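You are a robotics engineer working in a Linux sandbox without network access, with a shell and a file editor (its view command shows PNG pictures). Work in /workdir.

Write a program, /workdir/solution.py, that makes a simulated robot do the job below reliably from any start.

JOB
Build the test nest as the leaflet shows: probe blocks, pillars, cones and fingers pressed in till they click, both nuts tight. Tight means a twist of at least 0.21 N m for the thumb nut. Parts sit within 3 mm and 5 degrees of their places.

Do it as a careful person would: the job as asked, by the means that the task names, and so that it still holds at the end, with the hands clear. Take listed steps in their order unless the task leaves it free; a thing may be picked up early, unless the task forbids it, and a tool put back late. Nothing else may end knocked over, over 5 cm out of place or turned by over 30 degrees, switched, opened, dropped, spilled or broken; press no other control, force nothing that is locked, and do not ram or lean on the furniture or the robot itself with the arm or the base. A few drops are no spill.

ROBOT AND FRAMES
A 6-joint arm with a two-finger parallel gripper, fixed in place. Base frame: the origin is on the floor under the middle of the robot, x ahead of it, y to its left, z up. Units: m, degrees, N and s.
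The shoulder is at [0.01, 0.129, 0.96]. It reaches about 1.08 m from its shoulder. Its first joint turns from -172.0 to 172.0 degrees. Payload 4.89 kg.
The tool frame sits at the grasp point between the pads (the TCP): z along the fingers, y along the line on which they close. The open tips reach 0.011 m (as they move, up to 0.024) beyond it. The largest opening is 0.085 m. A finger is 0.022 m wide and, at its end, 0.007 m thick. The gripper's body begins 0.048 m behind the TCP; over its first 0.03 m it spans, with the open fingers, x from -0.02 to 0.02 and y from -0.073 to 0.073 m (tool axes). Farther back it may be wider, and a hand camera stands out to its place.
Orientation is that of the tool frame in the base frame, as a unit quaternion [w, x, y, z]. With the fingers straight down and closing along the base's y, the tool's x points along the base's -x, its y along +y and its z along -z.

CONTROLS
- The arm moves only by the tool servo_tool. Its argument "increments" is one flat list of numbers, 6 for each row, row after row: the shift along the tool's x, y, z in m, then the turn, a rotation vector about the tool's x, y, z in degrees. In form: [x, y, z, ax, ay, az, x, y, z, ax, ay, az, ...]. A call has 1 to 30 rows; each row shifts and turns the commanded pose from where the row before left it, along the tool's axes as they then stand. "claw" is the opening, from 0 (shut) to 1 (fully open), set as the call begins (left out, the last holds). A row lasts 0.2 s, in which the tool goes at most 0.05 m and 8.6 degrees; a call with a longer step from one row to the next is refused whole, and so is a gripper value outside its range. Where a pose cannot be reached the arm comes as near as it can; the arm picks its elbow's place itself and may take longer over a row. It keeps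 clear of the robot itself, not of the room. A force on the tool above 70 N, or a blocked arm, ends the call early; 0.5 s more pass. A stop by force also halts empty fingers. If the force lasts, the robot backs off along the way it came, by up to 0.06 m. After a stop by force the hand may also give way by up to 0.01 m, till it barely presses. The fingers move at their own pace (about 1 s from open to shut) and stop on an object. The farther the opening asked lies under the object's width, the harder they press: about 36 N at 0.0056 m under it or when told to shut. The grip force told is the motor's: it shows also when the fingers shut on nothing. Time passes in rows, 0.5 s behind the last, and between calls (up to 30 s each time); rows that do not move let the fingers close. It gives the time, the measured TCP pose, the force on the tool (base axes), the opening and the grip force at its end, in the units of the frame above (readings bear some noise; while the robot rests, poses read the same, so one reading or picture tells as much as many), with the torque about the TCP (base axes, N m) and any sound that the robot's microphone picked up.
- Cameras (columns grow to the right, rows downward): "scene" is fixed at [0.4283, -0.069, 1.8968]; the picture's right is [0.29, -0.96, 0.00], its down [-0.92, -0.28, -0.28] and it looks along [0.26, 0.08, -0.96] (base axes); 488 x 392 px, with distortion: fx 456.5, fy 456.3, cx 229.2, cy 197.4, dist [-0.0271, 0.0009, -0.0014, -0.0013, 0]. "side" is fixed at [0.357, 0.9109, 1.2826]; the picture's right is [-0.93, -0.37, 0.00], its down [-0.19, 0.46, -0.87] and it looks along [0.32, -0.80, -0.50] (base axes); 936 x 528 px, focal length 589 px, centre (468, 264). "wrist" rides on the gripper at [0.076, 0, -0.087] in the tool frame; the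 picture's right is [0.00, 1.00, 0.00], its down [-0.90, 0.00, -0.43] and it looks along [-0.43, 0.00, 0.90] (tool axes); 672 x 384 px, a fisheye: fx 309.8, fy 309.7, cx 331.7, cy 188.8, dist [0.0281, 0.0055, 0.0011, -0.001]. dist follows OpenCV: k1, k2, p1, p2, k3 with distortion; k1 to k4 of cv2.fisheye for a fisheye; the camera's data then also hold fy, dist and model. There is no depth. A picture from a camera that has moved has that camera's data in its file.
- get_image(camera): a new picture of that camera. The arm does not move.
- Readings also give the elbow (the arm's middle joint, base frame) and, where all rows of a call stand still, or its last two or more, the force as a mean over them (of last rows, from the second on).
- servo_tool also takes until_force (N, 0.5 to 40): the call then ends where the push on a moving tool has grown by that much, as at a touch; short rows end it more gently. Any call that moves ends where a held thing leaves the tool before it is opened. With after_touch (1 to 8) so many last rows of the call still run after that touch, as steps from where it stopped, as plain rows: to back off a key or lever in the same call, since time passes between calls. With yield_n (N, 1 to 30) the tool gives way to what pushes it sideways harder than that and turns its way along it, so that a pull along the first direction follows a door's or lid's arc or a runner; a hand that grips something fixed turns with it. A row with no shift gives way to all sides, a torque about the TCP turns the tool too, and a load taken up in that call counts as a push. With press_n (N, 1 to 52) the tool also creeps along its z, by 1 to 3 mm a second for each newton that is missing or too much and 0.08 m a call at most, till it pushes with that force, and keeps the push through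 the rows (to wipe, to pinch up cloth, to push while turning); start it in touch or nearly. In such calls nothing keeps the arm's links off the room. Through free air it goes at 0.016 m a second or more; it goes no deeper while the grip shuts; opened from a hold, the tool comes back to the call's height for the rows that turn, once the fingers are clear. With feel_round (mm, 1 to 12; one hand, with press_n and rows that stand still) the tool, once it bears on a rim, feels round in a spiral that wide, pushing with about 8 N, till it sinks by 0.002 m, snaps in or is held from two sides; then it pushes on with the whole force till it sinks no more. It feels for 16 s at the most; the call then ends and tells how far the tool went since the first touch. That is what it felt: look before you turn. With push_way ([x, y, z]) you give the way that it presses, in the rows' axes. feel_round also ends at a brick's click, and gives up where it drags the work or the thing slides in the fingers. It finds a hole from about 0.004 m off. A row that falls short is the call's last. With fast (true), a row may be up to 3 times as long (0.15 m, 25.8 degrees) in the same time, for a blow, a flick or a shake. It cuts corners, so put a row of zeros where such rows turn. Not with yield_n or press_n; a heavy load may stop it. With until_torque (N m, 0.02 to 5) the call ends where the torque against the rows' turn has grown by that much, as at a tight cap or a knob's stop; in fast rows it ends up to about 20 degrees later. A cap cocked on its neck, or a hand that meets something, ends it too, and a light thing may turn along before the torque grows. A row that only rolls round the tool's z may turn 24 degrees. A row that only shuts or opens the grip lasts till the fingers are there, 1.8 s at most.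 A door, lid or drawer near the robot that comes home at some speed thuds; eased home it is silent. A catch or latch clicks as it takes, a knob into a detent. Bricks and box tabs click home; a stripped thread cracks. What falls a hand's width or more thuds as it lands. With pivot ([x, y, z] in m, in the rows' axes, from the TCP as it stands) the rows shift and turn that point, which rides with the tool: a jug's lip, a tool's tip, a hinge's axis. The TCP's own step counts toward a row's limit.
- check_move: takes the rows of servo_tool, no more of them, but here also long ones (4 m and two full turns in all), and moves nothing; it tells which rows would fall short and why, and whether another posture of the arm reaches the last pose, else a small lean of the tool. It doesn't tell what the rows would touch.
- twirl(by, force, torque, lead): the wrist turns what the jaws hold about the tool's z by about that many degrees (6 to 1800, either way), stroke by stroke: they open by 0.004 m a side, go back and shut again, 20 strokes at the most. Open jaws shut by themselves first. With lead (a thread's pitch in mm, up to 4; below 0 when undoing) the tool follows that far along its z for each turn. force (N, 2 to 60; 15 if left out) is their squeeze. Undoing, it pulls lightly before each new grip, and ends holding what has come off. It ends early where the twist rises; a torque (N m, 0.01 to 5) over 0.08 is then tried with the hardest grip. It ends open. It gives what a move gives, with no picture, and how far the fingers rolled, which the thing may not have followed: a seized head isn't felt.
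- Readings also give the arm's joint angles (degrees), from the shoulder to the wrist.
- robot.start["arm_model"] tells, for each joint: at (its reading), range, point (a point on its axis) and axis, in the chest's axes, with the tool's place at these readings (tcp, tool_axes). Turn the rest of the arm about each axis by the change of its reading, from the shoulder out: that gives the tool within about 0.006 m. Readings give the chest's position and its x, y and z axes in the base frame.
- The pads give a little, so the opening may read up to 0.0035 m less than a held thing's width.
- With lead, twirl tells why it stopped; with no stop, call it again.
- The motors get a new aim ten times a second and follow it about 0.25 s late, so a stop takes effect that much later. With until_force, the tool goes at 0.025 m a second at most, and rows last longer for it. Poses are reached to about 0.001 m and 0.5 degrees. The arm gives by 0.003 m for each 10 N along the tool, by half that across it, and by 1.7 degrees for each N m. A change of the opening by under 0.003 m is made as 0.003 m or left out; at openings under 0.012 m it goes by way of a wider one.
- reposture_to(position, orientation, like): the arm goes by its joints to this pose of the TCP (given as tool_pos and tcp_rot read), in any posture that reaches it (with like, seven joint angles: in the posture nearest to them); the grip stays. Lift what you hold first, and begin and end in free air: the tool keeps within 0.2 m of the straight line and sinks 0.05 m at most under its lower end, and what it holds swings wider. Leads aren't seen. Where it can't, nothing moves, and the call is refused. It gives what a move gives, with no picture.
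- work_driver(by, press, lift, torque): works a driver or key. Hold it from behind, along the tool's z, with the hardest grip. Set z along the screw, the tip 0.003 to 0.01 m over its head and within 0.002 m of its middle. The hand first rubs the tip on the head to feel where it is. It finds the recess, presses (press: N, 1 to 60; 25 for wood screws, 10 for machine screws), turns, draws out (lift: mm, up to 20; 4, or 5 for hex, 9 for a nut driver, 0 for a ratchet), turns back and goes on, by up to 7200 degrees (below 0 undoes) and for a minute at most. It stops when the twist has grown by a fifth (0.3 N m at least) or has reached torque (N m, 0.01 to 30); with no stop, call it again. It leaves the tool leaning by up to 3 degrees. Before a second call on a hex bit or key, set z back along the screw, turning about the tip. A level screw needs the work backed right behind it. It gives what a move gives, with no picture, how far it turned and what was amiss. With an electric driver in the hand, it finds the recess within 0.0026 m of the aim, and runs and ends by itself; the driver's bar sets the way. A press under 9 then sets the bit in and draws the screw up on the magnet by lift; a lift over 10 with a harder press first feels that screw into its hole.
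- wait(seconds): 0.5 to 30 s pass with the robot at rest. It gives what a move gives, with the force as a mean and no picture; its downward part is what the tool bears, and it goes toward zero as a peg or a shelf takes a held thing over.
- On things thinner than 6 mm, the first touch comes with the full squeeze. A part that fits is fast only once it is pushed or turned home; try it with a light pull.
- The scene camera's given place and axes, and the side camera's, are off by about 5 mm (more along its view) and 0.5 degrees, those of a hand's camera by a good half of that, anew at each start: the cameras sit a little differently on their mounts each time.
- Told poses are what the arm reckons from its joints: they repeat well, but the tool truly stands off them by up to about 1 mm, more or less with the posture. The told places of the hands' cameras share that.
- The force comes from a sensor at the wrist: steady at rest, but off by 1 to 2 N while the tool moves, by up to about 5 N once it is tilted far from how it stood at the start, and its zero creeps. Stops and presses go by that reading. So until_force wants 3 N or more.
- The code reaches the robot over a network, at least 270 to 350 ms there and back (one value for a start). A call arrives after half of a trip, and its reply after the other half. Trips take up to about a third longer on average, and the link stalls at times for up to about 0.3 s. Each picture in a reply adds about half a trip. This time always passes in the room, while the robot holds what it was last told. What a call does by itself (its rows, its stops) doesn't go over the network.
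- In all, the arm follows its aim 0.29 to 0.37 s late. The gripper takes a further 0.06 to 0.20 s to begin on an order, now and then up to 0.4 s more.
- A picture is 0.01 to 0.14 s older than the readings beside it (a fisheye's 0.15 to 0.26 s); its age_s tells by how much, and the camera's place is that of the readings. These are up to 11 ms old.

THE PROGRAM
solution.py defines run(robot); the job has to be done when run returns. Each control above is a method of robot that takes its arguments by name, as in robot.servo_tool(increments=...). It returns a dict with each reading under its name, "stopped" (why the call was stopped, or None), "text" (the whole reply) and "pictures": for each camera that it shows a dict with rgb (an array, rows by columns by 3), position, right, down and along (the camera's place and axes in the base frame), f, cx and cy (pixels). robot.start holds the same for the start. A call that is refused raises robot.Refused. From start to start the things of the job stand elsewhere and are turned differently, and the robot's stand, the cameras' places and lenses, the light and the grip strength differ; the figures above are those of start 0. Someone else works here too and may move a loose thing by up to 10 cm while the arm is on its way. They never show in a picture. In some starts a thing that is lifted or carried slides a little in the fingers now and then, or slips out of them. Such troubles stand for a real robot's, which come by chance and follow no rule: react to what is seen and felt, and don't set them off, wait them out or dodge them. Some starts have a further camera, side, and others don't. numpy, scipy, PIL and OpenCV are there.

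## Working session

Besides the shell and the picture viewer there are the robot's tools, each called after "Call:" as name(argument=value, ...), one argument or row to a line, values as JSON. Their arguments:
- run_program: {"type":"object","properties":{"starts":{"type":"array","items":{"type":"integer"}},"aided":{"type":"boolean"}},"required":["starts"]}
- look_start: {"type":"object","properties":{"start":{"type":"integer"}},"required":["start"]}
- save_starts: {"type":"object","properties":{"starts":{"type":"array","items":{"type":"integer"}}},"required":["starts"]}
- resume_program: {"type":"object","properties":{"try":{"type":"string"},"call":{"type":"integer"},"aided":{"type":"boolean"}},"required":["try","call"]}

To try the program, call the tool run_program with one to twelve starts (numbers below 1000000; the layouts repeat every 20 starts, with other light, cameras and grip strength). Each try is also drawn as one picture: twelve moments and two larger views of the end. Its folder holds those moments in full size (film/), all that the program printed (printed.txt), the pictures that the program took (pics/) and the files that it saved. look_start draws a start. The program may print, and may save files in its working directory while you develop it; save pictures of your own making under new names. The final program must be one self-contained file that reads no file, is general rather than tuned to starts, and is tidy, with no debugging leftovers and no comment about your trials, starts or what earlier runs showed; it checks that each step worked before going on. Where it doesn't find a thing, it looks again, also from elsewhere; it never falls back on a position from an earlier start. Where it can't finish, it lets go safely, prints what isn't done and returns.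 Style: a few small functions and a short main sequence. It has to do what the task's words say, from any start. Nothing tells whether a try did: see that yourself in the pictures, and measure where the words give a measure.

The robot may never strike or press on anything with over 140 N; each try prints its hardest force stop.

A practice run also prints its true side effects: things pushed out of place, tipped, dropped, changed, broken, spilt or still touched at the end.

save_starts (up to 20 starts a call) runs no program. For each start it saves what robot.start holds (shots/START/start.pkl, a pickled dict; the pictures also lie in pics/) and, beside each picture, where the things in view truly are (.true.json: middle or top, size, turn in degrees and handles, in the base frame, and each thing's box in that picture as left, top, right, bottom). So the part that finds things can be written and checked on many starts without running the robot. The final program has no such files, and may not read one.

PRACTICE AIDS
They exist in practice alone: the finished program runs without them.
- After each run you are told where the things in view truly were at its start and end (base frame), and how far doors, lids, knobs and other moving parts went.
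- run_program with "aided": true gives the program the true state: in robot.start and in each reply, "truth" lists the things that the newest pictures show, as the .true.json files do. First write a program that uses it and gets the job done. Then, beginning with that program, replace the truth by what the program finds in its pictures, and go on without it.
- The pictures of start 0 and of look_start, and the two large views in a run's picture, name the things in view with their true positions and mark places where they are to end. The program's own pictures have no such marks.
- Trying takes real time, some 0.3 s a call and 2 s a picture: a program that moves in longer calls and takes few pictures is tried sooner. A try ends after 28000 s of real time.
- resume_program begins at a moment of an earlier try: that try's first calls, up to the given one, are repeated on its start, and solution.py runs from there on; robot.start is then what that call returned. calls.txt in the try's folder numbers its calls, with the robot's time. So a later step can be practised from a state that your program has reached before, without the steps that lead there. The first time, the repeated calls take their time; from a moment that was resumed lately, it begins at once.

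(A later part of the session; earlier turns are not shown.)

```bash
cd /workdir; cat src/e_reach.py src/f_grasp.py src/g_arm.py
```

```text
# ------------------------------------------------------------------ where the arm can go

SHOULDER = np.array([60.0, 0, 960])
UPPER_ARM, FOREARM, SIDESTEP, WRIST, HAND = 425, 392, 134, 100, 242
JOINT_SHELLS = np.array([np.r_[disc(45, -depth), disc(20, -depth)] for depth in (100, 95, 80, 70)])
JOINT_RANGES = np.array([(-165, 165), (-90, 107), (12, 159), (-61, 268), (13, 167), (-171, 171)])


def arm_plane(pan):
    """The normal of the plane that the arm bends in, and the direction in it at an angle from upright."""
    out = np.array([np.cos(pan), np.sin(pan), 0])
    return np.array([-out[1], out[0], 0]), lambda a: np.sin(a) * out + np.cos(a) * Z


def linkage(joints):
    """The tool's pose at these joint angles, and the middles of the joints from the elbow on."""
    pan, lift, elbow, bend, swing, roll = np.radians(joints)
    side, ray = arm_plane(pan)
    ahead, up = ray(lift + elbow - bend + np.pi / 2), ray(lift + elbow - bend)
    chain = SHOULDER + np.cumsum([UPPER_ARM * ray(lift), FOREARM * ray(lift + elbow), SIDESTEP * side, WRIST * ahead], 0)
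    z = np.cos(swing) * side - np.sin(swing) * up
    x = -np.cos(roll) * ahead - np.sin(roll) * np.cross(z, ahead)
    return pose(np.c_[x, np.cross(z, x), z], chain[-1] + HAND * z), chain


def joints_for(T):
    """The joint angles for a tool pose, elbow up."""
    x, z = T[:3, 0], T[:3, 2]
    wrist = T[:3, 3] - HAND * z - SHOULDER
    pan = np.arctan2(wrist[1], wrist[0]) - np.arcsin(min(SIDESTEP / np.hypot(*wrist[:2]), 1))
    side, ray = arm_plane(pan)
    pitch = np.arctan2(-z @ ray(np.pi / 2), -z[2])
    ahead = ray(pitch + np.pi / 2)
    far, high = (wrist - WRIST * ahead) @ np.c_[ray(np.pi / 2), Z]
    elbow = np.arccos(np.clip((far ** 2 + high ** 2 - UPPER_ARM ** 2 - FOREARM ** 2) / (2 * UPPER_ARM * FOREARM), -1, 1))
    lift = np.arctan2(far, high) - np.arctan2(FOREARM * np.sin(elbow), UPPER_ARM + FOREARM * np.cos(elbow))
    return np.degrees([pan, lift, elbow, lift + elbow - pitch, np.arccos(np.clip(z @ side, -1, 1)),
                       np.arctan2(-x @ np.cross(z, ahead), -x @ ahead)])


def in_reach(T):
    joints = joints_for(T)
    return ((joints > JOINT_RANGES[:, 0]) & (joints < JOINT_RANGES[:, 1])).all()


def raised(T, height):
    return shift(z=height) @ T


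def steps(A, B, length):
    """Poses on the straight way from A to B, at most that far apart."""
    way = between(A, B)
    count = int(max(norm(way[:3]) / length, norm(way[3:]) / 8)) + 1
    return [A @ twist(way * (i + 1) / count) for i in range(count)]


def swing(A, B, length):
    """Poses on the way from A to B with all joints turning evenly, at most that far apart."""
    first, last = joints_for(A), joints_for(B)
    count = int(abs(last - first).max() * 6 / length) + 1
    while True:
        poses = [linkage(first + (last - first) * i / count)[0] for i in range(1, count + 1)]
        ways = np.array([between(*pair) for pair in zip([A] + poses, poses)])
        excess = max(norm(ways[:, :3], axis=1).max(), 6 * norm(ways[:, 3:], axis=1).max()) / length
        if excess <= 1:
            return poses
        count = int(count * excess) + 1


def is_clear(ground, T, opening, spread):
    """Whether the arm reaches a pose and stands free in it, the finger pads by that much to all sides."""
    if not in_reach(T):
        return False
    pads, links, body = hand_points(round(opening))
    return (ground.clearance(placed(T, pads), spread) > -1.5 and ground.clearance(placed(T, links), spread + 3) > 2
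            and ground.clearance(placed(T, body), 15) > 4
            and ground.clearance((linkage(joints_for(T))[1][:, None] + JOINT_SHELLS).reshape(-1, 3), 25) > 0)


def is_roomy(ground, T, opening, load):
    """Whether the hand and its load can pass through a pose with room to spare."""
    return is_clear(ground, raised(T, -15), opening, 12) and ground.clearance(placed(T, load), 12) > 15


def exits(ground, T, opening, load):
    """Poses with room to spare that a straight line leads to from T, the nearest first."""
    inward = unit((SHOULDER - T[:3, 3]) * (1, 1, 0))
    for rise, pulls in [(r, (0, r / 2, r)) for r in (0, 25, 50, 80, 120, 170, 230)] + [(200, (200,))]:
        for pull in pulls:
            U = shift(*inward * pull + Z * rise) @ T
            if in_reach(U) and (not pull or all(is_clear(ground, P, opening, 2) and ground.clearance(placed(P, load), 2) > 0
                                                for P in steps(T, U, 10))):
                if is_roomy(ground, U, opening, load):
                    yield U
                break


def route(ground, start, goal, opening, load):
    """The two poses between which the arm can swing on its way from start to goal, or None."""
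    pairs = product(exits(ground, start, opening, load), exits(ground, goal, opening, load))
    for A, B in sorted(pairs, key=lambda pair: norm(pair[0] - start) + norm(pair[1] - goal)):
        if all(is_roomy(ground, T, opening, load) for T in swing(A, B, 25)):
            return A, B
    return None


# ------------------------------------------------------------------ choosing a grasp

DOWN = turn(Y, 180)
TILTS = (0, 10, -10, 15, -15, 20, -20, 30, -30, 40, -40, 50, -50)


@dataclass
class Grasp:
    hold: np.ndarray   # the tool's pose in the thing's frame
    width: float
    worth: float
    short: float = 0   # how far over its place the thing has to be let go
    spread: int = 5    # the room that the pads have around them

    @property
    def opening(self):
        return self.width + (7 if self.spread > 1 else 4.5)


def pinches(thing):
    """Where two fingers can close on a thing, in its frame: (direction, width, points of contact midway)."""
    kind, up = thing.kind, thing.pose[2, :3]
    low, high = kind.solids[0].min(axis=0), kind.solids[0].max(axis=0)
    if is_round(kind):
        line = np.arange(0.5, kind.solids[0][20, 2])[:, None] * Z
        ways = [turn(Z, yaw)[:3, 0] for yaw in range(0, 180, 15)] if is_upright(thing) else [unit(np.cross(Z, up))]
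        found = [(way, high[0] - low[0], line) for way in ways]
    else:
        grid = [np.arange(a + 1.5, b, 3) for a, b in zip(low, high)]
        found = [(way, high[k] - low[k], np.array(list(product(*grid[:k], [kind.middle[k]], *grid[k + 1:]))))
                 for k, way in enumerate((X, Y, Z)[:2 + (kind is BAR)])]
    if kind.pegs:
        ends = np.repeat([(x, 0, (kind.top - kind.peg_length) / 2) for x in kind.pegs], 8, axis=0)
        found.append((Z, kind.top + kind.peg_length, ends))
    return [(way, width, contact) for way, width, contact in found if abs(way @ up) < 0.5 and width < 60]


def plate_grasps(kind):
    (x, y, z), yaw, width, short = kind.hold
    for tilt, flip in product((0, 8, -8, 15, -15), (0, 180)):
        frame = shift(x, y, z) @ turn(Z, yaw + flip) @ DOWN @ turn(Y, tilt)
        yield Grasp(frame @ shift(z=-tip(width) - 11 * np.sin(np.radians(abs(tilt)))), width, 1 - abs(tilt) / 30, short)


def grasps(thing, goal_up, margin, steepest):
    """Ways to hold a thing that is to be set down with its direction goal_up pointing up.

    The pads stay clear of what it rests on now, and by margin of what it will rest on.
    The hand then leans by no more than steepest.
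    """
    up, body = thing.pose[2, :3], thing.kind.solids[0]
    floors = [(up, (body @ up).min() + 0.5), (goal_up, (body @ goal_up).min() + margin)]
    for (across, width, contact), tilt in product(pinches(thing), TILTS):
        down = unit((up @ across) * across - up)
        frame = pose(np.c_[np.cross(across, down), across, down], contact.mean(axis=0)) @ turn(Y, tilt)
        slant = angle(-frame[:3, 2], goal_up)
        x, _, z = placed(inv(frame), contact).T
        for offset in () if slant > steepest else range(-8, 9) if steepest > 30 else (0,):
            corners = placed(frame, tile(22, width + 13, 0, offset))
            depths = [((corners @ n).min() - level) / -(frame[:3, 2] @ n) for n, level in floors]
            deepest = min(*depths, z.min() + 20)
            for depth in deepest - np.array([0, 2.5, 5, 8]):
                firmness = min(np.clip(np.minimum(11 - abs(x - offset), depth - z) / 2, 0, 1).sum() / 12, 1)
                short = max(0.5 - margin - (depths[1] - depth) * np.cos(np.radians(slant)), 0)
                worth = firmness - (tilt ** 2 + slant ** 2) / 30000 - (abs(offset) / 2 + deepest - depth + 3 * short) / 100
                for flip in (0, 180) if firmness > 0.25 else ():
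                    yield Grasp(frame @ shift(offset, 0, depth - tip(width)) @ turn(Z, flip), width, worth, short)


def backed_off(T, distance):
    """A tool pose drawn back upward, square to the line on which the fingers close."""
    return shift(*unit(Z - T[2, 1] * T[:3, 1]) * distance) @ T


def is_workable(ground, T, grasp, spread, rise):
    return (is_clear(ground, T, grasp.opening, spread) and is_clear(ground, T, grasp.width, 1)
            and all(is_clear(ground, backed_off(T, d), grasp.opening, spread) for d in (10, 28, max(rise, 45) + 5)))


def choose_grasp(thing, goals, ground, candidates, rise):
    """The best grasp that can take a thing and bring it to one of these poses: (grasp, goal), or None."""
    candidates = [replace(grasp, spread=spread, worth=grasp.worth - cost)
                  for grasp in candidates for spread, cost in ((5, 0), (3, 0.1), (1, 0.3))]
    for grasp in sorted(candidates, key=lambda grasp: -grasp.worth) if goals else ():
        taking = thing.pose @ grasp.hold
        if not is_workable(ground, taking, grasp, grasp.spread, 45):
            continue
        for spread in (8, 2):
            open_to = [goal for goal in goals
                       if is_workable(ground, raised(goal @ grasp.hold, grasp.short), grasp, spread, rise)]
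            if open_to:
                return grasp, min(open_to, key=lambda goal: strain(goal @ grasp.hold, taking))
    return None


def strain(T, other, travel=0.3):
    """How far the joints at a pose are from an easy posture, and from those at another pose."""
    joints = joints_for(T)
    return norm((joints - (0, 0, 80, 0, 90, 0)) * (0, 0, 1, 0, 1, 0.3)) + travel * norm(joints - joints_for(other))


# ------------------------------------------------------------------ moving the arm

class Setback(Exception):
    """Something went otherwise than planned."""


class Arm:
    def __init__(self, robot):
        self.robot = robot
        self.read(robot.start)

    def read(self, reply):
        w, x, y, z = reply['tcp_rot']
        self.pose = pose(Rotation.from_quat([x, y, z, w]).as_matrix(), 1000 * np.array(reply['tool_pos']))
        self.opening, self.stopped, self.text = 1000 * reply['opening'], reply['stopped'], reply['text']
        self.fell_short = 'out of reach' in self.text
        self.force = np.array(reply['wrist_force'])

    def call(self, control, **arguments):
        try:
            self.read(getattr(self.robot, control)(**arguments))
        except self.robot.Refused as refusal:
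            raise Setback(f'{control} was refused: {refusal}')

    def follow(self, poses, **options):
        """Pass through these poses. Tells whether the arm got to the end without a stop."""
        rows = [between(A, B) / (1000, 1000, 1000, 1, 1, 1) for A, B in zip([self.pose] + poses, poses)]
        for i in range(0, len(rows), 30):
            self.call('servo_tool', increments=np.ravel(rows[i:i + 30]).tolist(), **options)
            if self.stopped or self.fell_short:
                return False
        return True

    def travel(self, poses):
        if not self.follow(poses):
            raise Setback(f'the arm was stopped on its way: {self.stopped or "out of reach"}')

    def move(self, T):
        self.travel(steps(self.pose, T, 40))

    def feel_to(self, T, force=5):
        """Move gently to a pose, or until something is touched. Tells whether something was."""
        return not self.follow(steps(self.pose, T, 3), until_force=force)

    def press(self, force, feel=4):
        """Press straight down, feeling round for the hole. Tells whether it clicked."""
        self.call('servo_tool', increments=[0.0] * 12, press_n=force, push_way=(-self.pose[2, :3]).tolist(),
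                  **({'feel_round': feel} if feel else {}))
        return 'snap' in self.text or 'click' in self.text

    def grip(self, opening):
        self.call('servo_tool', increments=[0.0] * 6, claw=min(opening / 85, 1))
```

```bash
cd /workdir; cat src/h_cell.py src/i_handle.py src/z_main.py; cat extra.py
```

```text
# ------------------------------------------------------------------ knowing where things are

FIXTURES = (HOLDER, BASE, LEAFLET)
LARGE_KINDS = FIXTURES + (CARRIER, BOARD, BAR)
SMALL_KINDS = (RED, BLUE, NUT, YELLOW, PILLAR, FINGER, SLEEVE, CONE)
UNSEEN = Thing(Kind('all that may stand there', [box(900, 1600, 0, 125, 700), np.r_[
    tile(400, 1600, 0, 960), tile(250, 1600, 260, 1035)]], []), [], shift(z=TABLE))
NO_LOAD = np.zeros((1, 3))


def camera_poses(target, distance):
    """Tool poses that turn the camera on a point, in groups from straight above to well aslant."""
    bearing = np.degrees(np.arctan2(target[1], target[0]))
    for lean, sides in ((0, (0,)), (12, (0,)), (24, (0, 60, -60)), (36, (0, 60, -60))):
        yield [shift(*target) @ turn(Z, bearing + side) @ turn(Y, -lean) @ turn(Z, yaw) @ turn(X, 180)
               @ shift(z=-distance) @ turn(X, -8) @ inv(CAMERA) for side in sides for yaw in range(0, 360, 30)]


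def dark_clutter(views, things):
    """Points on the rests and trays that stand among the known things."""
    image, places = mosaic(views, Ground([]), 14, 3)
    dark = ndimage.binary_opening(image.max(axis=2) < 0.55, np.ones((3, 3)))
    return places[dark & (Ground(things).at(places, 15) < TABLE + 1)]


class Cell:
    """The arm, its camera, and what is known of the things on the table."""

    def __init__(self, robot):
        self.arm, self.lens = Arm(robot), Lens()
        self.things, self.hints, self.clutter = [], [], ()
        self.held = None  # the thing in the hand, its pose in the tool's frame

    def one(self, kind):
        return next(thing for thing in self.things if thing.kind is kind)

    def ground(self, without=None):
        return Ground([thing for thing in self.things if thing is not without], self.clutter)

    def tops(self, without=None):
        """The ground that small things may rest on."""
        return Ground([thing for thing in self.things if thing.kind.large and thing.kind is not LEAFLET
                       and thing is not without])

    def go(self, goal, ground):
        """Bring the tool to a pose by a way that clears everything."""
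        arm, held = self.arm, self.held
        load = placed(held.pose, surface(held.kind.solids, 10)) if held else NO_LOAD
        turns = route(ground, arm.pose, goal, arm.opening, load)
        if turns is None:
            raise Setback('no free way leads there')
        poses = steps(arm.pose, turns[0], 40) + swing(*turns, 47) + steps(turns[1], goal, 30)
        arm.travel([B for A, B in zip([arm.pose] + poses, poses) if not np.allclose(A, B)] + [goal])

    def picture(self):
        return View(self.arm.robot.get_image(camera='wrist')['pictures']['wrist'], self.lens, self.arm.opening)

    def look(self, target, distance, ground, sides=(0,)):
        """Pictures of a point from as nearly above as the arm can, moved sideways by each of sides."""
        arm, mark = self.arm, np.array([[*target[:2], max(target[2] + 12, ground.at(target))]])
        for group in camera_poses(target, distance):
            for T in sorted(filter(in_reach, group), key=lambda T: strain(T, arm.pose, 1)):
                stops = [T @ shift(y=side) for side in sides]
                if all(is_roomy(ground, U, arm.opening, NO_LOAD)
                       and ground.in_sight(mark, placed(U, CAMERA[:3, 3]))[0] for U in stops):
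                    views = []
                    for U in stops:
                        self.go(U, ground)
                        views.append(self.picture())
                    return views
        return self.look(target, distance + 40, ground, sides) if distance < 400 else []

    def scan(self, stagger):
        """Pictures of the whole table."""
        self.arm.grip(0)
        ground, views, way = Ground(self.things + [UNSEEN]), [], -1 if self.arm.pose[1, 3] > 0 else 1
        for x in (450, 630, 810):
            for y in range(-520, 560, 210)[::way]:
                views += self.look(np.array([x + stagger / 2, y + stagger, TABLE]), 330, ground)
            way = -way
        tint = np.median([np.percentile(view.rgb[40:230, 100:570], 70, axis=(0, 1)) for view in views], axis=0)
        self.lens.tint = tint / tint.mean()
        return views

    def take_stock(self, views, kinds):
        """Find all loose things of these kinds anew in pictures of the whole table."""
        self.things = [thing for thing in self.things if thing.seated or thing.kind not in kinds]
        self.hints = [hint for hint in self.hints if hint.kind not in kinds]
        ground, mosaics = Ground([]) if kinds[0].large else self.tops(), {}
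        for kind in kinds:
            missing = kind.count - sum(thing.kind is kind for thing in self.things)
            found = search(kind, views, self.things, ground, mosaics)[:missing + 4] if missing else []
            sure = [thing for thing in found[:missing] if thing.score > (0.42 if self.lens.calibrated else 0.2)]
            if missing and not sure and kind in FIXTURES:
                raise Setback(f'the {kind.name} was not found')
            self.things += sure
            self.hints += [thing for thing in found[len(sure):] if thing.score > 0.25]

    def survey(self, stagger=0):
        views = self.scan(stagger)
        if not self.lens.calibrated:
            self.take_stock(views, FIXTURES)
            self.calibrate()
        self.take_stock(views, LARGE_KINDS)
        self.take_stock(views, SMALL_KINDS)
        self.clutter = dark_clutter(views, self.things)

    def calibrate(self):
        """Learn how the camera sits on its mount, from pictures of the base taken from all sides."""
        base, ground, views = self.one(BASE), self.ground(), []
        above = [T for distance, lean, first in ((230, 0, 0), (300, 2, 1))
                 for T in list(camera_poses(base.middle, distance))[lean][first:12:3]
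                 if is_roomy(ground, T, self.arm.opening, NO_LOAD)]
        for T in sorted(above, key=lambda T: joints_for(T)[5]):
            self.go(T, ground)
            views.append(self.picture())
        body, holes = base.marks[:1], base.marks[1:]
        T = fit(body, base.pose, views, (10, 10, 0, 0, 0, 5), 10, mount_slack=(3, 3, 0, 0.1, 0.1, 0.1))
        for reach in (4, 2, 2):
            T = fit(holes, T, views, (3, 3, 0, 0, 0, 1), reach, mount_slack=(3, 3, 3, 0.4, 0.4, 0.4))
            T = max(T, T @ turn(Z, 180), key=lambda T: agreement(holes, T, views))
        if agreement(holes, T, views) < 0.5:
            self.lens.mount = np.eye(4)
            raise Setback('the holes of the base were not made out')
        self.lens.calibrated = True

    def inspect(self, thing):
        """Look closely where a thing was seen. Gives the thing as it is now, or None if it is gone."""
        large = thing.kind.large
        self.arm.grip(0)
        views = self.look(thing.middle, 240 if large else 175, self.ground(), (-45, 45) if large else (-35, 35))
        self.things = [other for other in self.things if other is not thing]
        self.hints = [hint for hint in self.hints if hint is not thing]
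        if not views:
            return None
        tops = self.tops()
        found = identify(thing, views, tops, 9)
        if found.score < 0.5:
            nearby = search(thing.kind, views, self.things, Ground([]) if large else tops, {})[:2]
            found = max([found] + [identify(other, views, tops, 3) for other in nearby], key=lambda other: other.score)
        if found.score < 0.42 or any(is_same_place(found, other) for other in self.things):
            return None
        for i, other in enumerate(self.things):
            if not other.kind.large and not other.seated and norm(other.middle - found.middle) < 70:
                fresh = identify(other, views, tops, 4.5)
                self.things[i] = fresh if fresh.score > 0.55 and not is_same_place(fresh, found) else other
        self.things.append(found)
        return found

    def loose(self, kind):
        """Loose things of a kind as they were last seen, the handiest first, and then what else may be one."""
        things = [thing for thing in self.things if thing.kind is kind and not thing.seated]
        things.sort(key=lambda thing: -thing.score - is_upright(thing))
        return things, [hint for hint in self.hints if hint.kind is kind]


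# ------------------------------------------------------------------ handling a part

RACK = {RED: [shift(-75, 30) @ turn(Z, 90)], BLUE: [shift(-5, 30)], YELLOW: [shift(70, 30)],
        PILLAR: [shift(*p) for p in PILLAR_RACK], CONE: [shift(*p) for p in CONE_RACK]}
FREE_SPOTS = [shift(x, y) for y in (-70, -5) for x in (50, 0, -50)]
ROD_TOP = 98


@dataclass
class Move:
    thing: Thing
    grasp: Grasp
    host: Thing        # what it is put on
    goal: np.ndarray   # its pose there, in the host's frame
    rise: float        # how far over that pose it hangs free
    finish: callable


def turnings(kind):
    return [turn(Z, yaw) for yaw in (range(0, 360, 15) if is_round(kind) else (0,) if kind.hold else (0, 180))]


def entry(kind, seat):
    """How far over its seat a part begins to engage."""
    if kind in (CARRIER, SLEEVE, BAR, NUT):
        return ROD_TOP - seat[2, 3]
    return CONE.top if kind is BOARD else kind.peg_length


def plan(cell, thing, host, goals, goal_up, margin, steepest, rise, finish):
    ground, kind = cell.ground(thing), thing.kind
    candidates = plate_grasps(kind) if kind.hold else grasps(thing, goal_up, margin, steepest)
    choice = choose_grasp(thing, [host.pose @ goal for goal in goals], ground, list(candidates), rise)
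    return choice and Move(thing, choice[0], host, inv(host.pose) @ choice[1], rise, finish)


def vacant(cell, thing, spots, room):
    """Those places on the holder that have nothing near them."""
    holder, ground = cell.one(HOLDER), cell.ground(thing)
    return [spot for spot in spots if ground.at(placed(holder.pose @ spot, disc(room, 0)), 15).max() < holder.pose[2, 3] + 3
            and norm(placed(holder.pose @ spot, (0, 0, 0))[:2] - thing.middle[:2]) > 5]


def plan_fitting(cell, thing, host, seat):
    """The move that takes an upright part to its seat."""
    kind = thing.kind
    if thing.pose[2, 2] < 0.8:
        return None
    steepest = angle(thing.pose[:3, 2], Z) + (0.5 if kind is NUT else 21)
    finish = press_in if kind.pegs else screw_on if kind is NUT else lower_on
    return plan(cell, thing, host, [seat @ R for R in turnings(kind)], Z, 2.5, steepest, entry(kind, seat) + 14, finish)


def plan_standing(cell, thing):
    """The move that stands a part up on the holder."""
    kind = thing.kind
    spots = vacant(cell, thing, RACK.get(kind, FREE_SPOTS), 10)
    goals = [spot @ R for spot in spots for R in turnings(kind)]
    return plan(cell, thing, cell.one(HOLDER), goals, Z, 1 - 0.63 * kind.peg_length, 76, kind.peg_length + 14, set_down)


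def plan_laying(cell, thing):
    """The move that lays a part on the holder, well turned for standing it up."""
    kind, holder, up = thing.kind, cell.one(HOLDER), thing.pose[2, :3]
    side = unit(up * (1, 1, 0)) if is_round(kind) else Y * np.sign(up[1])
    lying = np.array([np.cross(side, Z), -Z, side])
    rest = pose(lying, -lying @ kind.middle + Z * np.ptp(kind.solids[0] @ side) / 2)
    goals = [spot @ turn(Z, yaw) @ rest for spot in vacant(cell, thing, FREE_SPOTS, 15)[:2] for yaw in (0, 30, -30, 60, -60)]
    return plan(cell, thing, holder, goals, side, 0.5, 55, 25, set_down)


def plan_next(cell, thing, host, seat):
    move = plan_fitting(cell, thing, cell.one(host), seat)
    if move:
        return move
    standing = plan_standing(cell, thing)
    enough = 0 if thing.kind is CONE else 0.35
    if is_upright(thing) or standing and (standing.grasp.worth > enough or covers(cell.one(HOLDER), thing.middle, -20)):
        return standing
    laying = plan_laying(cell, thing)
    return laying if laying and not (standing and standing.grasp.worth > laying.grasp.worth - 0.2) else standing


def pick(cell, move):
    """Take a thing as planned and lift it clear."""
    arm, thing, grasp = cell.arm, move.thing, move.grasp
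    T = thing.pose @ grasp.hold
    arm.grip(grasp.opening)
    cell.go(backed_off(T, 32), cell.ground())
    if arm.feel_to(T):
        short = arm.pose[2, 3] - T[2, 3]
        arm.move(backed_off(arm.pose, 1 if short < 2.5 else 40))
        if short >= 2.5:
            raise Setback(f'the fingers met something {short:.0f} mm short of the {thing.kind.name}')
    arm.grip(0)
    if not -4.5 < arm.opening - grasp.width < 2:
        missed = arm.opening
        arm.grip(grasp.opening)
        arm.move(backed_off(arm.pose, 45))
        raise Setback(f'the fingers shut to {missed:.1f} mm on the {thing.kind.name}')
    in_hand = inv(arm.pose) @ thing.pose
    in_hand[1, 3] = inv(grasp.hold)[1, 3]
    cell.things.remove(thing)
    cell.held = replace(thing, pose=in_hand)


def aim(cell, move):
    """Hang the held thing over its goal and see how it lies in the hand. Gives the tool's pose for that goal."""
    arm, held, goal = cell.arm, cell.held, move.host.pose @ move.goal
    cell.go(raised(goal @ inv(held.pose), move.rise), cell.ground())
    if arm.opening < move.grasp.width - 6:
        raise Setback(f'the {held.kind.name} has slipped out')
    view, T = cell.picture(), arm.pose @ held.pose
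    seen = fit(held.marks, T, [view], (1.5, 0.3, 3, 0, 1, 0), 8, frame=arm.pose @ shift(z=tip(arm.opening) - 5))
    held.seen = between(held.pose, inv(arm.pose) @ seen), agreement(held.marks, T, [view]), agreement(held.marks, seen, [view])
    if norm(seen[:3, 3] - T[:3, 3]) > 3.5:
        held.pose = inv(arm.pose) @ seen
    return goal @ inv(held.pose)


def let_go(cell, move, T, seated):
    """Open the fingers, note that the held thing is at pose T, and draw the hand up."""
    cell.arm.grip(move.grasp.opening)
    cell.things.append(replace(cell.held, pose=T, seated=seated, score=1))
    cell.held = None
    cell.arm.move(backed_off(cell.arm.pose, max(move.rise, 45)))


def set_down(cell, move):
    arm, depth = cell.arm, move.thing.kind.peg_length * (move.goal[2, 2] > 0.9)
    T = aim(cell, move)
    arm.move(raised(T, depth + 4))
    arm.feel_to(raised(T, move.grasp.short - 1), 4)
    if depth and arm.pose[2, 3] - T[2, 3] > (depth + move.grasp.short) / 2:
        arm.press(10)
    let_go(cell, move, move.host.pose @ move.goal, False)
    return False


def press_in(cell, move):
    arm = cell.arm
    for _ in range(3):
        T = aim(cell, move)
        arm.move(raised(T, move.rise - 11))
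        if arm.press(25):
            let_go(cell, move, move.host.pose @ move.goal, True)
            return True
        arm.move(raised(arm.pose, move.rise))
    raise Setback(f'the {move.thing.kind.name} did not click')


def lower_on(cell, move):
    arm = cell.arm
    T = aim(cell, move)
    arm.move(raised(T, move.rise - 10))
    for _ in range(4):
        arm.feel_to(raised(T, move.grasp.short - 1), 5)
        if arm.pose[2, 3] - T[2, 3] < move.grasp.short + 2.5:
            let_go(cell, move, move.host.pose @ move.goal, True)
            return True
        arm.press(10)
        T[:2, 3] = arm.pose[:2, 3]
    raise Setback(f'the {move.thing.kind.name} did not go down')


def screw_on(cell, move):
    raise Setback('todo')


def put_back(cell, move):
    """Return the held thing to where it was taken from, or note where it fell."""
    arm, held, holder = cell.arm, cell.held, cell.one(HOLDER)
    try:
        if arm.opening > move.grasp.width - 6:
            set_down(cell, replace(move, host=holder, goal=inv(holder.pose) @ move.thing.pose, rise=24,
                                   grasp=replace(move.grasp, short=0)))
    finally:
        if cell.held and arm.opening < move.grasp.width - 6:
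            cell.held, place = None, placed(arm.pose @ held.pose, held.kind.middle)
            cell.inspect(replace(held, pose=raised(arm.pose @ held.pose, cell.ground().at(place) + 8 - place[2])))


def carry_out(cell, move):
    """Pick a thing up and bring it to its goal. Tells whether that is its seat in the nest."""
    pick(cell, move)
    try:
        cell.arm.move(raised(cell.arm.pose, 45))
        return move.finish(cell, move)
    except Setback:
        if cell.held:
            put_back(cell, move)
        raise


# ------------------------------------------------------------------ the job

STEPS = ([(RED, BASE, shift(-40, 18) @ turn(Z, 90)), (YELLOW, BASE, shift(34, 22)), (BLUE, BASE, shift(0, -28))]
         + [(PILLAR, BASE, shift(*p)) for p in PILLAR_HOLES] + [(CARRIER, BASE, shift(z=25))]
         + [(CONE, CARRIER, shift(*p, 8)) for p in CONE_HOLES] + [(BOARD, CARRIER, shift(z=8))]
         + [(SLEEVE, BASE, shift(*p, 33)) for p in RODS] + [(BAR, BASE, shift(z=73))]
         + [(NUT, BASE, shift(*p, 85)) for p in RODS] + [(FINGER, BAR, shift(*p, 12)) for p in FINGER_HOLES])


def next_move(cell, kind, host, seat):
    for stagger in (None, 50, -50):
        if stagger:
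            cell.survey(stagger)
        things, hints = cell.loose(kind)
        for thing in filter(None, map(cell.inspect, things + hints)):
            move = plan_next(cell, thing, host, seat)
            if move:
                return move
    raise KeyboardInterrupt(f'no {kind.name} can be taken')


def install(cell, kind, host, seat):
    for _ in range(8):
        try:
            if carry_out(cell, next_move(cell, kind, host, seat)):
                return
        except Setback as setback:
            print(setback)
            if cell.held:
                raise
    raise Setback('gave up')


def run(robot):
    cell = Cell(robot)
    cell.survey()
    for step in STEPS:
        install(cell, *step)
def screw_on(cell, move):
    arm = cell.arm
    T = aim(cell, move)
    arm.move(raised(T, move.rise - 10))
    arm.feel_to(raised(T, 5), 4)
    cell.picture()
    if move.goal[0, 3] > 0:
        arm.press(8)
        for i in range(2):
            arm.call('servo_tool', increments=[0, 0, 0, 0, 0, 10.0] * 9, press_n=6)
    for i in range(6):
        arm.call('twirl', by=720 if i == 0 else 1800, force=20, torque=0.35, lead=1.25)
        cell.picture()
        if arm.pose[2, 3] - T[2, 3] < 1: break
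    let_go(cell, move, move.host.pose @ move.goal, True)
    return True

_next_move = next_move
def next_move(cell, kind, host, seat):
    if kind is not FINGER: return _next_move(cell, kind, host, seat)
    arm = cell.arm; arm.grip(0)
    f = cell.inspect(cell.loose(FINGER)[0][0]); H = cell.one(HOLDER).pose; g = cell.ground()
    def side(target, d):
        for yaw in (0, 30, -30):
            T = shift(*target) @ turn(Z, yaw) @ turn(Y, -70) @ turn(Z, 180 * 0 + 90) @ turn(X, 180) @ shift(z=-d) @ turn(X, -8) @ inv(CAMERA)
            for fl in (0, 180):
                U = T @ CAMERA @ turn(Z, fl) @ inv(CAMERA)
                if is_roomy(g, U, arm.opening, NO_LOAD):
                    cell.go(U, g); cell.picture(); return
    side(f.middle, 170)
    T = shift(*f.middle) @ turn(Z, 0) @ DOWN @ shift(z=-tip(16) + 4)
    arm.grip(28); cell.go(raised(T, 40), g); arm.feel_to(T); arm.grip(0); cell.picture()
    for i in range(4):
        arm.move(raised(arm.pose, 20)); cell.picture()
    arm.robot.get_image(camera='scene')
    try: arm.robot.get_image(camera='side')
    except Exception: pass
    raise KeyboardInterrupt
```

```bash
cd /workdir; cat dev.py; cat an.py lg.py sub.py; ls runs | tail -30; ls data | head -50
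```

```text
import pickle,json,glob,sys,time
exec(''.join(open(f).read() for f in sorted(glob.glob('/workdir/src/[a-y]_*.py'))))
np.set_printoptions(precision=2,suppress=True,linewidth=220)
TRUTH=json.load(open('/workdir/data/truth.json'))
def load(n,lens=None):
    L=pickle.load(open(f'/workdir/data/{n}.pkl','rb')); lens=lens or Lens()
    V=[]
    for l in L:
        v=View(l['pic'],lens,l['o']['opening']*1000); v.tag=l.get('tag',''); V.append(v)
    return V
def truth(n,name): return [t for t in TRUTH[str(n)] if name in t['name']]
def draw(view,items,centre=None,half=60,size=360,text=''):
    if centre is None: im=view.rgb.copy(); s=1; o=np.zeros(2)
    else:
        c=view.pixels(np.array(centre)).round().astype(int); o=c-half; s=size/(2*half)
        c=np.clip(c,-50,720)
        im=np.pad(view.rgb,((500,500),(500,500),(0,0)))[c[1]-half+500:c[1]+half+500,c[0]-half+500:c[0]+half+500]
        im=cv2.resize(im,(size,size),interpolation=cv2.INTER_CUBIC)
    for marks,T in items:
        for sh,(P,uv,n) in outline(marks,T,view).items():
            e=edge_strength(view,sh,uv,n)
            for p,k in zip((uv-o+.5)*s-.5,e): cv2.circle(im,tuple((p*16).astype(int)),16,(0,255,0) if k>.5 else (255,0,255),-1,cv2.LINE_AA,4)
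    cv2.putText(im,text,(4,16),0,.5,(255,255,0),2);cv2.putText(im,text,(4,16),0,.5,(0,0,0),1)
    return im
def sheet(ims,cols,out='/workdir/v/a.jpg'):
    ims=list(ims)
    while len(ims)%cols: ims.append(ims[0]*0)
    cv2.imwrite(out,np.vstack([np.hstack(ims[i:i+cols]) for i in range(0,len(ims),cols)])[:,:,::-1],[1,90])
MOUNTS=pickle.load(open('/workdir/data/mounts.pkl','rb'))
def loadc(n): return load(n,Lens(MOUNTS[n]))
def closeups(V,name): return [(v,1000*np.array(eval(v.tag[v.tag.index('['):]))) for v in V if name in v.tag and '[' in v.tag]
def patch(view,T,w,h,res):
    u=(np.arange(int(w/res))+.5)*res-w/2; v=h/2-(np.arange(int(h/res))+.5)*res
    P=placed(T,np.stack(np.broadcast_arrays(u[None],v[:,None],0),-1))
    return cv2.remap(view.rgb,np.float32(view.pixels(P)),None,cv2.INTER_CUBIC)
def grid(im,res,step=5):
    im=np.ascontiguousarray(im); h,w=im.shape[:2]
    for i in range(-60,61):
        for j in range(-60,61):
            x,y=int(w/2+i*step/res),int(h/2-j*step/res)
            if 0<=x<w and 0<=y<h: cv2.circle(im,(x,y),2 if i==0 or j==0 else 1,(255,0,255),-1)
    return im
KINDS={k.name:k for k in (HOLDER,BASE,CARRIER,BOARD,LEAFLET,BAR,RED,BLUE,YELLOW,NUT,PILLAR,SLEEVE,FINGER,CONE)}
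def loadk(n): return [Thing(KINDS[a],KINDS[a].stances[i].marks,T,s) for a,i,T,s in pickle.load(open(f'/workdir/data/k{n}.pkl','rb'))]
def loads(n):
    V=loadc(n); S=[v for v in V if v.tag=='survey']
    t=np.median([np.percentile(v.rgb[40:230,100:570],70,axis=(0,1)) for v in S],0); V[0].lens.tint=t/t.mean()
    return V,S
def topview(S,things,g=None,step=1.1):
    im,P=mosaic(S,g or Ground([t for t in things if t.kind.large and t.kind is not LEAFLET]),8,step); im=np.ascontiguousarray(np.clip(im[::-1,::-1]*190,0,255).astype(np.uint8))
    for t in things:
        for s in t.kind.solids:
            c=placed(t.pose,s); uv=np.c_[P[0,-1,1]-c[:,1],P[-1,0,0]-c[:,0]]/step
            cv2.polylines(im,[cv2.convexHull(np.int32(uv*16))],True,(255,0,255),1,cv2.LINE_AA,4)
        cv2.putText(im,'%s%.0f'%(t.kind.name[:2],t.score*100),tuple(np.int32(uv.max(0))),0,.45,(200,0,0),1,cv2.LINE_AA)
    return im
def des(L): return [Thing(KINDS[a],KINDS[a].stances[i].marks,T,s,se) for a,i,T,s,se in L]
def runview(run,i,lens=None):
    d=pickle.load(open(glob.glob(f'/workdir/runs/{run}*/p{i}.pkl')[0],'rb')); v=View.__new__(View)
    v.rgb,v.told,v.focal,v.middle,v.bend,v.shades=d['rgb'],d['told'],d['focal'],d['middle'],d['bend'],{}
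    v.free=np.unpackbits(d['free']).reshape(v.rgb.shape[:2]); v.lens=lens or Lens(d['state']['mount'],d['state']['tint'])
    v.things=des(d['state']['things']); v.tool=d['tool']; v.opening=d['opening']; v.held=d['held'] and des(d['held'])[0]
    return v
def result(run,i): return des(pickle.load(open(glob.glob(f'/workdir/runs/{run}*/r{i}.pkl')[0],'rb')))
def runscan(run,first=1,lens=None):
    lens=lens or Lens(); S=[runview(run,i,lens) for i in range(first,first+18)]
    t=np.median([np.percentile(v.rgb[40:230,100:570],70,axis=(0,1)) for v in S],0); lens.tint=t/t.mean(); return S
def D(t): return 'None' if t is None else '%s %s tilt%.0f sc%.2f' % (t.kind.name, np.round(t.middle,1), angle(t.pose[:3, 2], Z), t.score)
"""an.py RUNPREFIX: anomalies only"""
import sys,re,glob
for f in sorted(glob.glob(f'/workdir/runs/{sys.argv[1]}*/out.txt')):
    out=[];st='S';seen=False;pic=0;moves=0
    for l in open(f):
        l=l.rstrip()
        if l.startswith('STEP'): st=l.split()[1]; continue
        m=re.search(r' p(\d+) ',l)
        if m and not l.startswith('   '): pic=m.group(1)
        c=re.match(r'   [.-] (c\d+)',l); tag=f'{st}/p{pic}'
        if l.startswith('  move'): moves+=1
        if l.startswith('END'): out.append(l+f' moves{moves}')
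        elif l.startswith('  survey') and st!='S': out.append(tag+' SURVEY')
        elif l.startswith('  inspect'):
            if l.endswith('None'): out.append(tag+' lost '+l[l.index(' ',11):-8])
            else:
                a,b=[list(map(float,x.split())) for x in re.findall(r'\[(.*?)\]',l)]
                d=sum((x-y)**2 for x,y in zip(a,b))**.5
                if d>15 or float(l[-4:])<.6: out.append(tag+' moved%.0f '%d+l[l.index('->')+3:])
        elif l.startswith('  aim'):
            a=list(map(float,re.search(r'\[(.*?)\]',l).group(1).split()))
            if sum(x*x for x in a[:3])>9 or abs(a[4])>4: out.append(tag+' '+l[l.index('held'):l.index(' T ')])
        elif c:
            if "'press_n': 2" in l and 'heard' not in l: out.append(f'{tag} {c.group(1)} noclick '+''.join(re.findall(r'first touch: (\[.*?\])',l)))
            for k in re.findall(r'leant on something, up to \d+ N|blocked \(.*?\)|out of reach|left the tool|heard: (?!snap)[^|]*|force on the tool (?!changed)[^|;]*|gave up[^|;]*|slid[^|;]*|drag[^|;]*',l)[:1]: out.append(f'{tag} {c.group(1)} {k}')
        elif not l.startswith(' '): out.append(tag+' >> '+l[:110])
    print('==',f.split('/')[-2],'; '.join(out[:int(sys.argv[2]) if len(sys.argv)>2 else 30]+out[-1:]*(len(out)>30)))
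"""lg.py RUN [from_step [to_step]] [-q (no calls) | -v (all calls)]"""
import sys,re,glob
a=[x for x in sys.argv[1:] if x[0]!='-']; q='-q' in sys.argv; v='-v' in sys.argv
lo=int(a[1]) if len(a)>1 else -1; hi=int(a[2]) if len(a)>2 else 99
for f in sorted(glob.glob(f'/workdir/runs/{a[0]}*/out.txt')):
    print('==',f.split('/')[-2]); st=-1; seen=''
    for l in open(f):
        l=l.rstrip()
        if l.startswith('STEP'): st=int(l.split()[1])
        if not lo<=st<=hi and not l.startswith('END'): continue
        if l.startswith(('  File','    ~','    ^','Traceback')): continue
        m=re.search(r'hardest press of base, trunk or arm so far: \d+ N( \| stops so far: \d+)?|stops so far: \d+',l)
        if m:
            l=l.replace(m.group(0),'' if m.group(0)==seen else 'HIT stopped '+m.group(0)[-28:]); seen=m.group(0)
        l=re.sub(r'(stopped in row \d+: [^|]*?) *(\|.*)? \1',r'\1 \2',l).replace('the tool went since the first touch','went')
        if re.match(r'   [.-] c\d',l):
            if not v and "'until_force': 5" in l and ' n11 ' in l and 'stopped' not in l: continue
            if q: continue
            if not v and not re.search(r"until|press|stopped|heard|'claw': 0.0|by",l): continue
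            if not v and "'claw': 0.0" in l and ' o0.0' in l and 'stopped' not in l: continue
        l=re.sub(r'mean force: \[.*?\]','',l); l=re.sub(r'; the commanded pose (is now the measured one|now lies on the row.*?got)','',l)
        l=l.replace('the force on the tool changed by as much as was asked','TOUCH').replace('stopped in row','r').replace('np.float64','').replace("'",'').replace('it sank and bears again, or is held from two sides','SANK')
        if not v: l=re.sub(r' M\[.*?\]','',l)
        print(re.sub(r' +',' ',l)[:260])
def sub(f,a,b):
    f='/workdir/src/'+f if not f.startswith('/') else f
    s=open(f).read(); assert s.count(a)>=1,a; open(f,'w').write(s.replace(a,b))
def cut(f,a,b,new):
    f='/workdir/src/'+f if not f.startswith('/') else f
    s=open(f).read(); i=s.index(a); j=s.index(b,i) if b else len(s); open(f,'w').write(s[:i]+new+s[j:])
007_start7
007_start8
007_start9
008_start10
008_start11
008_start12
008_start13
008_start14
008_start15
008_start16
008_start17
008_start18
008_start19
009_start21
009_start34
009_start36
010_start21
010_start34
010_start36
011_start21
011_start22
011_start25
011_start34
011_start36
011_start37
012_start21
012_start25
012_start34
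012_start36
013_start34
0.pkl
1.pkl
10.pkl
11.pkl
12.pkl
13.pkl
14.pkl
15.pkl
16.pkl
17.pkl
18.pkl
19.pkl
2.pkl
3.pkl
4.pkl
5.pkl
6.pkl
7.pkl
8.pkl
9.pkl
big0.pkl
big10.pkl
ca.pkl
cb.pkl
cx.pkl
holder.pkl
k0.pkl
k1.pkl
k10.pkl
k100.pkl
k101.pkl
k102.pkl
k103.pkl
k104.pkl
k105.pkl
k106.pkl
k107.pkl
k108.pkl
k109.pkl
k11.pkl
k110.pkl
k111.pkl
k112.pkl
k113.pkl
k114.pkl
k115.pkl
k116.pkl
k117.pkl
k118.pkl
k119.pkl
```

```bash
cd /workdir; cat t16.py t17.py show.py; ls shots | tr '\n' ' '
```

```text
# offline chain planning
exec(open('dev.py').read()); exec(open('src/z_main.py').read())
class C(Cell):
    def __init__(s,K): s.things=K; s.hints=[]; s.clutter=(); s.held=None
for n in map(int,sys.argv[1:]):
    K=[t for t in loadk(n+100) if t.score>.56 and not(t.kind is BAR and n in(11,13,19)) and not (t.kind is CONE and t.middle[2]>756)]; c=C(K); c.clutter=dark_clutter(loads(n)[1],K); print(n,end=': '); t0=time.time()
    for kind,host,seat in STEPS:
        if not c.loose(kind)[0] or not any(t.kind is host for t in K): continue
        s=''
        for i in range(4):
            for t in c.loose(kind)[0]:
                m=plan_next(c,t,host,seat)
                if m: break
            if not m: s+='X'; break
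            s+={set_down:'s' if m.goal[2,2]>.9 else 'l'}.get(m.finish,'')+('e' if abs(m.grasp.hold[2,1])>.9 else '')+('(%.1f/%d)'%(m.grasp.worth,m.grasp.spread) if m.grasp.worth<.35 else '')+('%.0f'%angle(m.grasp.hold[:3,2],-Z) if kind is CONE and m.goal[2,2]>.9 and m.finish is set_down else '')
            t.pose=m.host.pose@m.goal
            if m.finish is not set_down: break
        t.pose=c.one(host).pose@seat; t.seated=True
        if s not in('','s'): print(kind.name[:3]+':'+s,end=' ')
    print('%.0fs'%(time.time()-t0),flush=True)
# kinematic mock: checks planning and routes on the cached layouts
exec(open('dev.py').read()); exec(open('src/z_main.py').read())
import traceback
class Mock:
    class Refused(Exception): pass
    def __init__(s,n):
        s.start=pickle.load(open(f'shots/{n}/start.pkl','rb')); s.T=Arm(s).pose; s.o=85; s.t=0; s.pics=0; s.cell=None; s.width=0
    def reply(s,text='',stopped=None):
        x,y,z,w=Rotation.from_matrix(s.T[:3,:3]).as_quat()
        return dict(tcp_rot=[w,x,y,z],tool_pos=s.T[:3,3]/1000,opening=s.o/1000,stopped=stopped,text=text,wrist_force=[0,0,0],ft_torque=[0,0,0],t=s.t)
    def servo_tool(s,increments,claw=None,**k):
        R=np.reshape(increments,(-1,6)); assert len(R)<=30; s.t+=.2*len(R)+.85
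        for r in R:
            assert norm(r[:3])<=.05 and (norm(r[3:])<=8.6), r
            s.T=s.T@twist(r*(1000,1000,1000,1,1,1))
            if not in_reach(s.T): print('[unreach]',end='')
        if claw is not None: s.o=max(claw*85,s.width if claw==0 and s.T[2,3]<s.zgrip+3 else 0); s.t+=.5
        return s.reply('heard: snap' if 'press_n' in k else '')
    def get_image(s,camera): s.pics+=1; s.t+=.5; return dict(pictures=dict(wrist=s.start['pictures']['wrist']))
fit=lambda m,T,*a,**k:T
agreement=lambda *a,**k:1
identify=lambda t,*a:replace(t,score=1)
_pick=pick
def pick(cell,move):
    r=cell.arm.robot; r.width=move.grasp.width; r.zgrip=(move.thing.pose@move.grasp.hold)[2,3]; _pick(cell,move); r.zgrip=-1
def screw_on(cell,move): return lower_on(cell,move)
def nosurvey(*a): raise Setback('stuck')
Cell.survey=nosurvey
for n in map(int,sys.argv[1:]):
    K=[t for t in loadk(n+100) if t.score>.56 and not(t.kind is BAR and n in(11,13,19)) and not (t.kind is CONE and t.middle[2]>756) or t.kind is BASE]
    r=Mock(n); r.zgrip=-1; c=Cell(r); t0=time.time(); print(n,end=': ')
    print('scan',len(c.scan(0)),end=' '); c.things=K; p=r.pics; c.calibrate(); print('cal',r.pics-p,end=' '); c.clutter=dark_clutter(loads(n)[1],K)
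    for kind,host,seat in STEPS:
        if not c.loose(kind)[0] or not any(t.kind is host for t in c.things): continue
        try:
            for i in range(4):
                m=next_move(c,kind,host,seat)
                if carry_out(c,m): break
        except Setback as e:
            print('[%s: %s @%s]'%(kind.name,e,[f.name for f in traceback.extract_tb(e.__traceback__)][1:-1]),end=' ')
            if c.held: c.things.append(replace(c.held,pose=c.one(host).pose@seat,seated=True)); c.held=None
            else: t=c.loose(kind)[0][0]; t.pose=c.one(host).pose@seat; t.seated=True
    print('t%.0f pics%d cpu%.0fs'%(r.t,r.pics,time.time()-t0),flush=True)
"""show.py RUN p1 p2 ...  [h=half]: crops round the result of each picture"""
exec(open('/workdir/dev.py').read())
ims=[];run=sys.argv[1];half=90;size=450;cols=3
for a in sys.argv[2:]:
    if a[0]=='h': half=int(a[1:]); continue
    if a[0]=='s': size=int(a[1:]); continue
    if a[0]=='c': cols=int(a[1:]); continue
    if '_' in a: run=a; continue
    i=int(a); v=runview(run,i)
    try: R=result(run,i)
    except IndexError:
        try: R=result(run,i+1)
        except IndexError: R=[]
    if half==0:
        im=draw(v,[(t.marks,t.pose) for t in R],text=a); im[v.free==0]=im[v.free==0]*.8+(40,0,0); ims.append(im)
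    else: ims.append(draw(v,[(t.marks,t.pose) for t in R],R[0].middle if R else placed(v.pose,(0,-24,173)),half,size,run[-4:]+' '+a))
sheet(ims,min(cols,len(ims)))
0 1 10 11 12 13 14 15 16 17 18 19 2 3 4 5 6 7 8 9 
```

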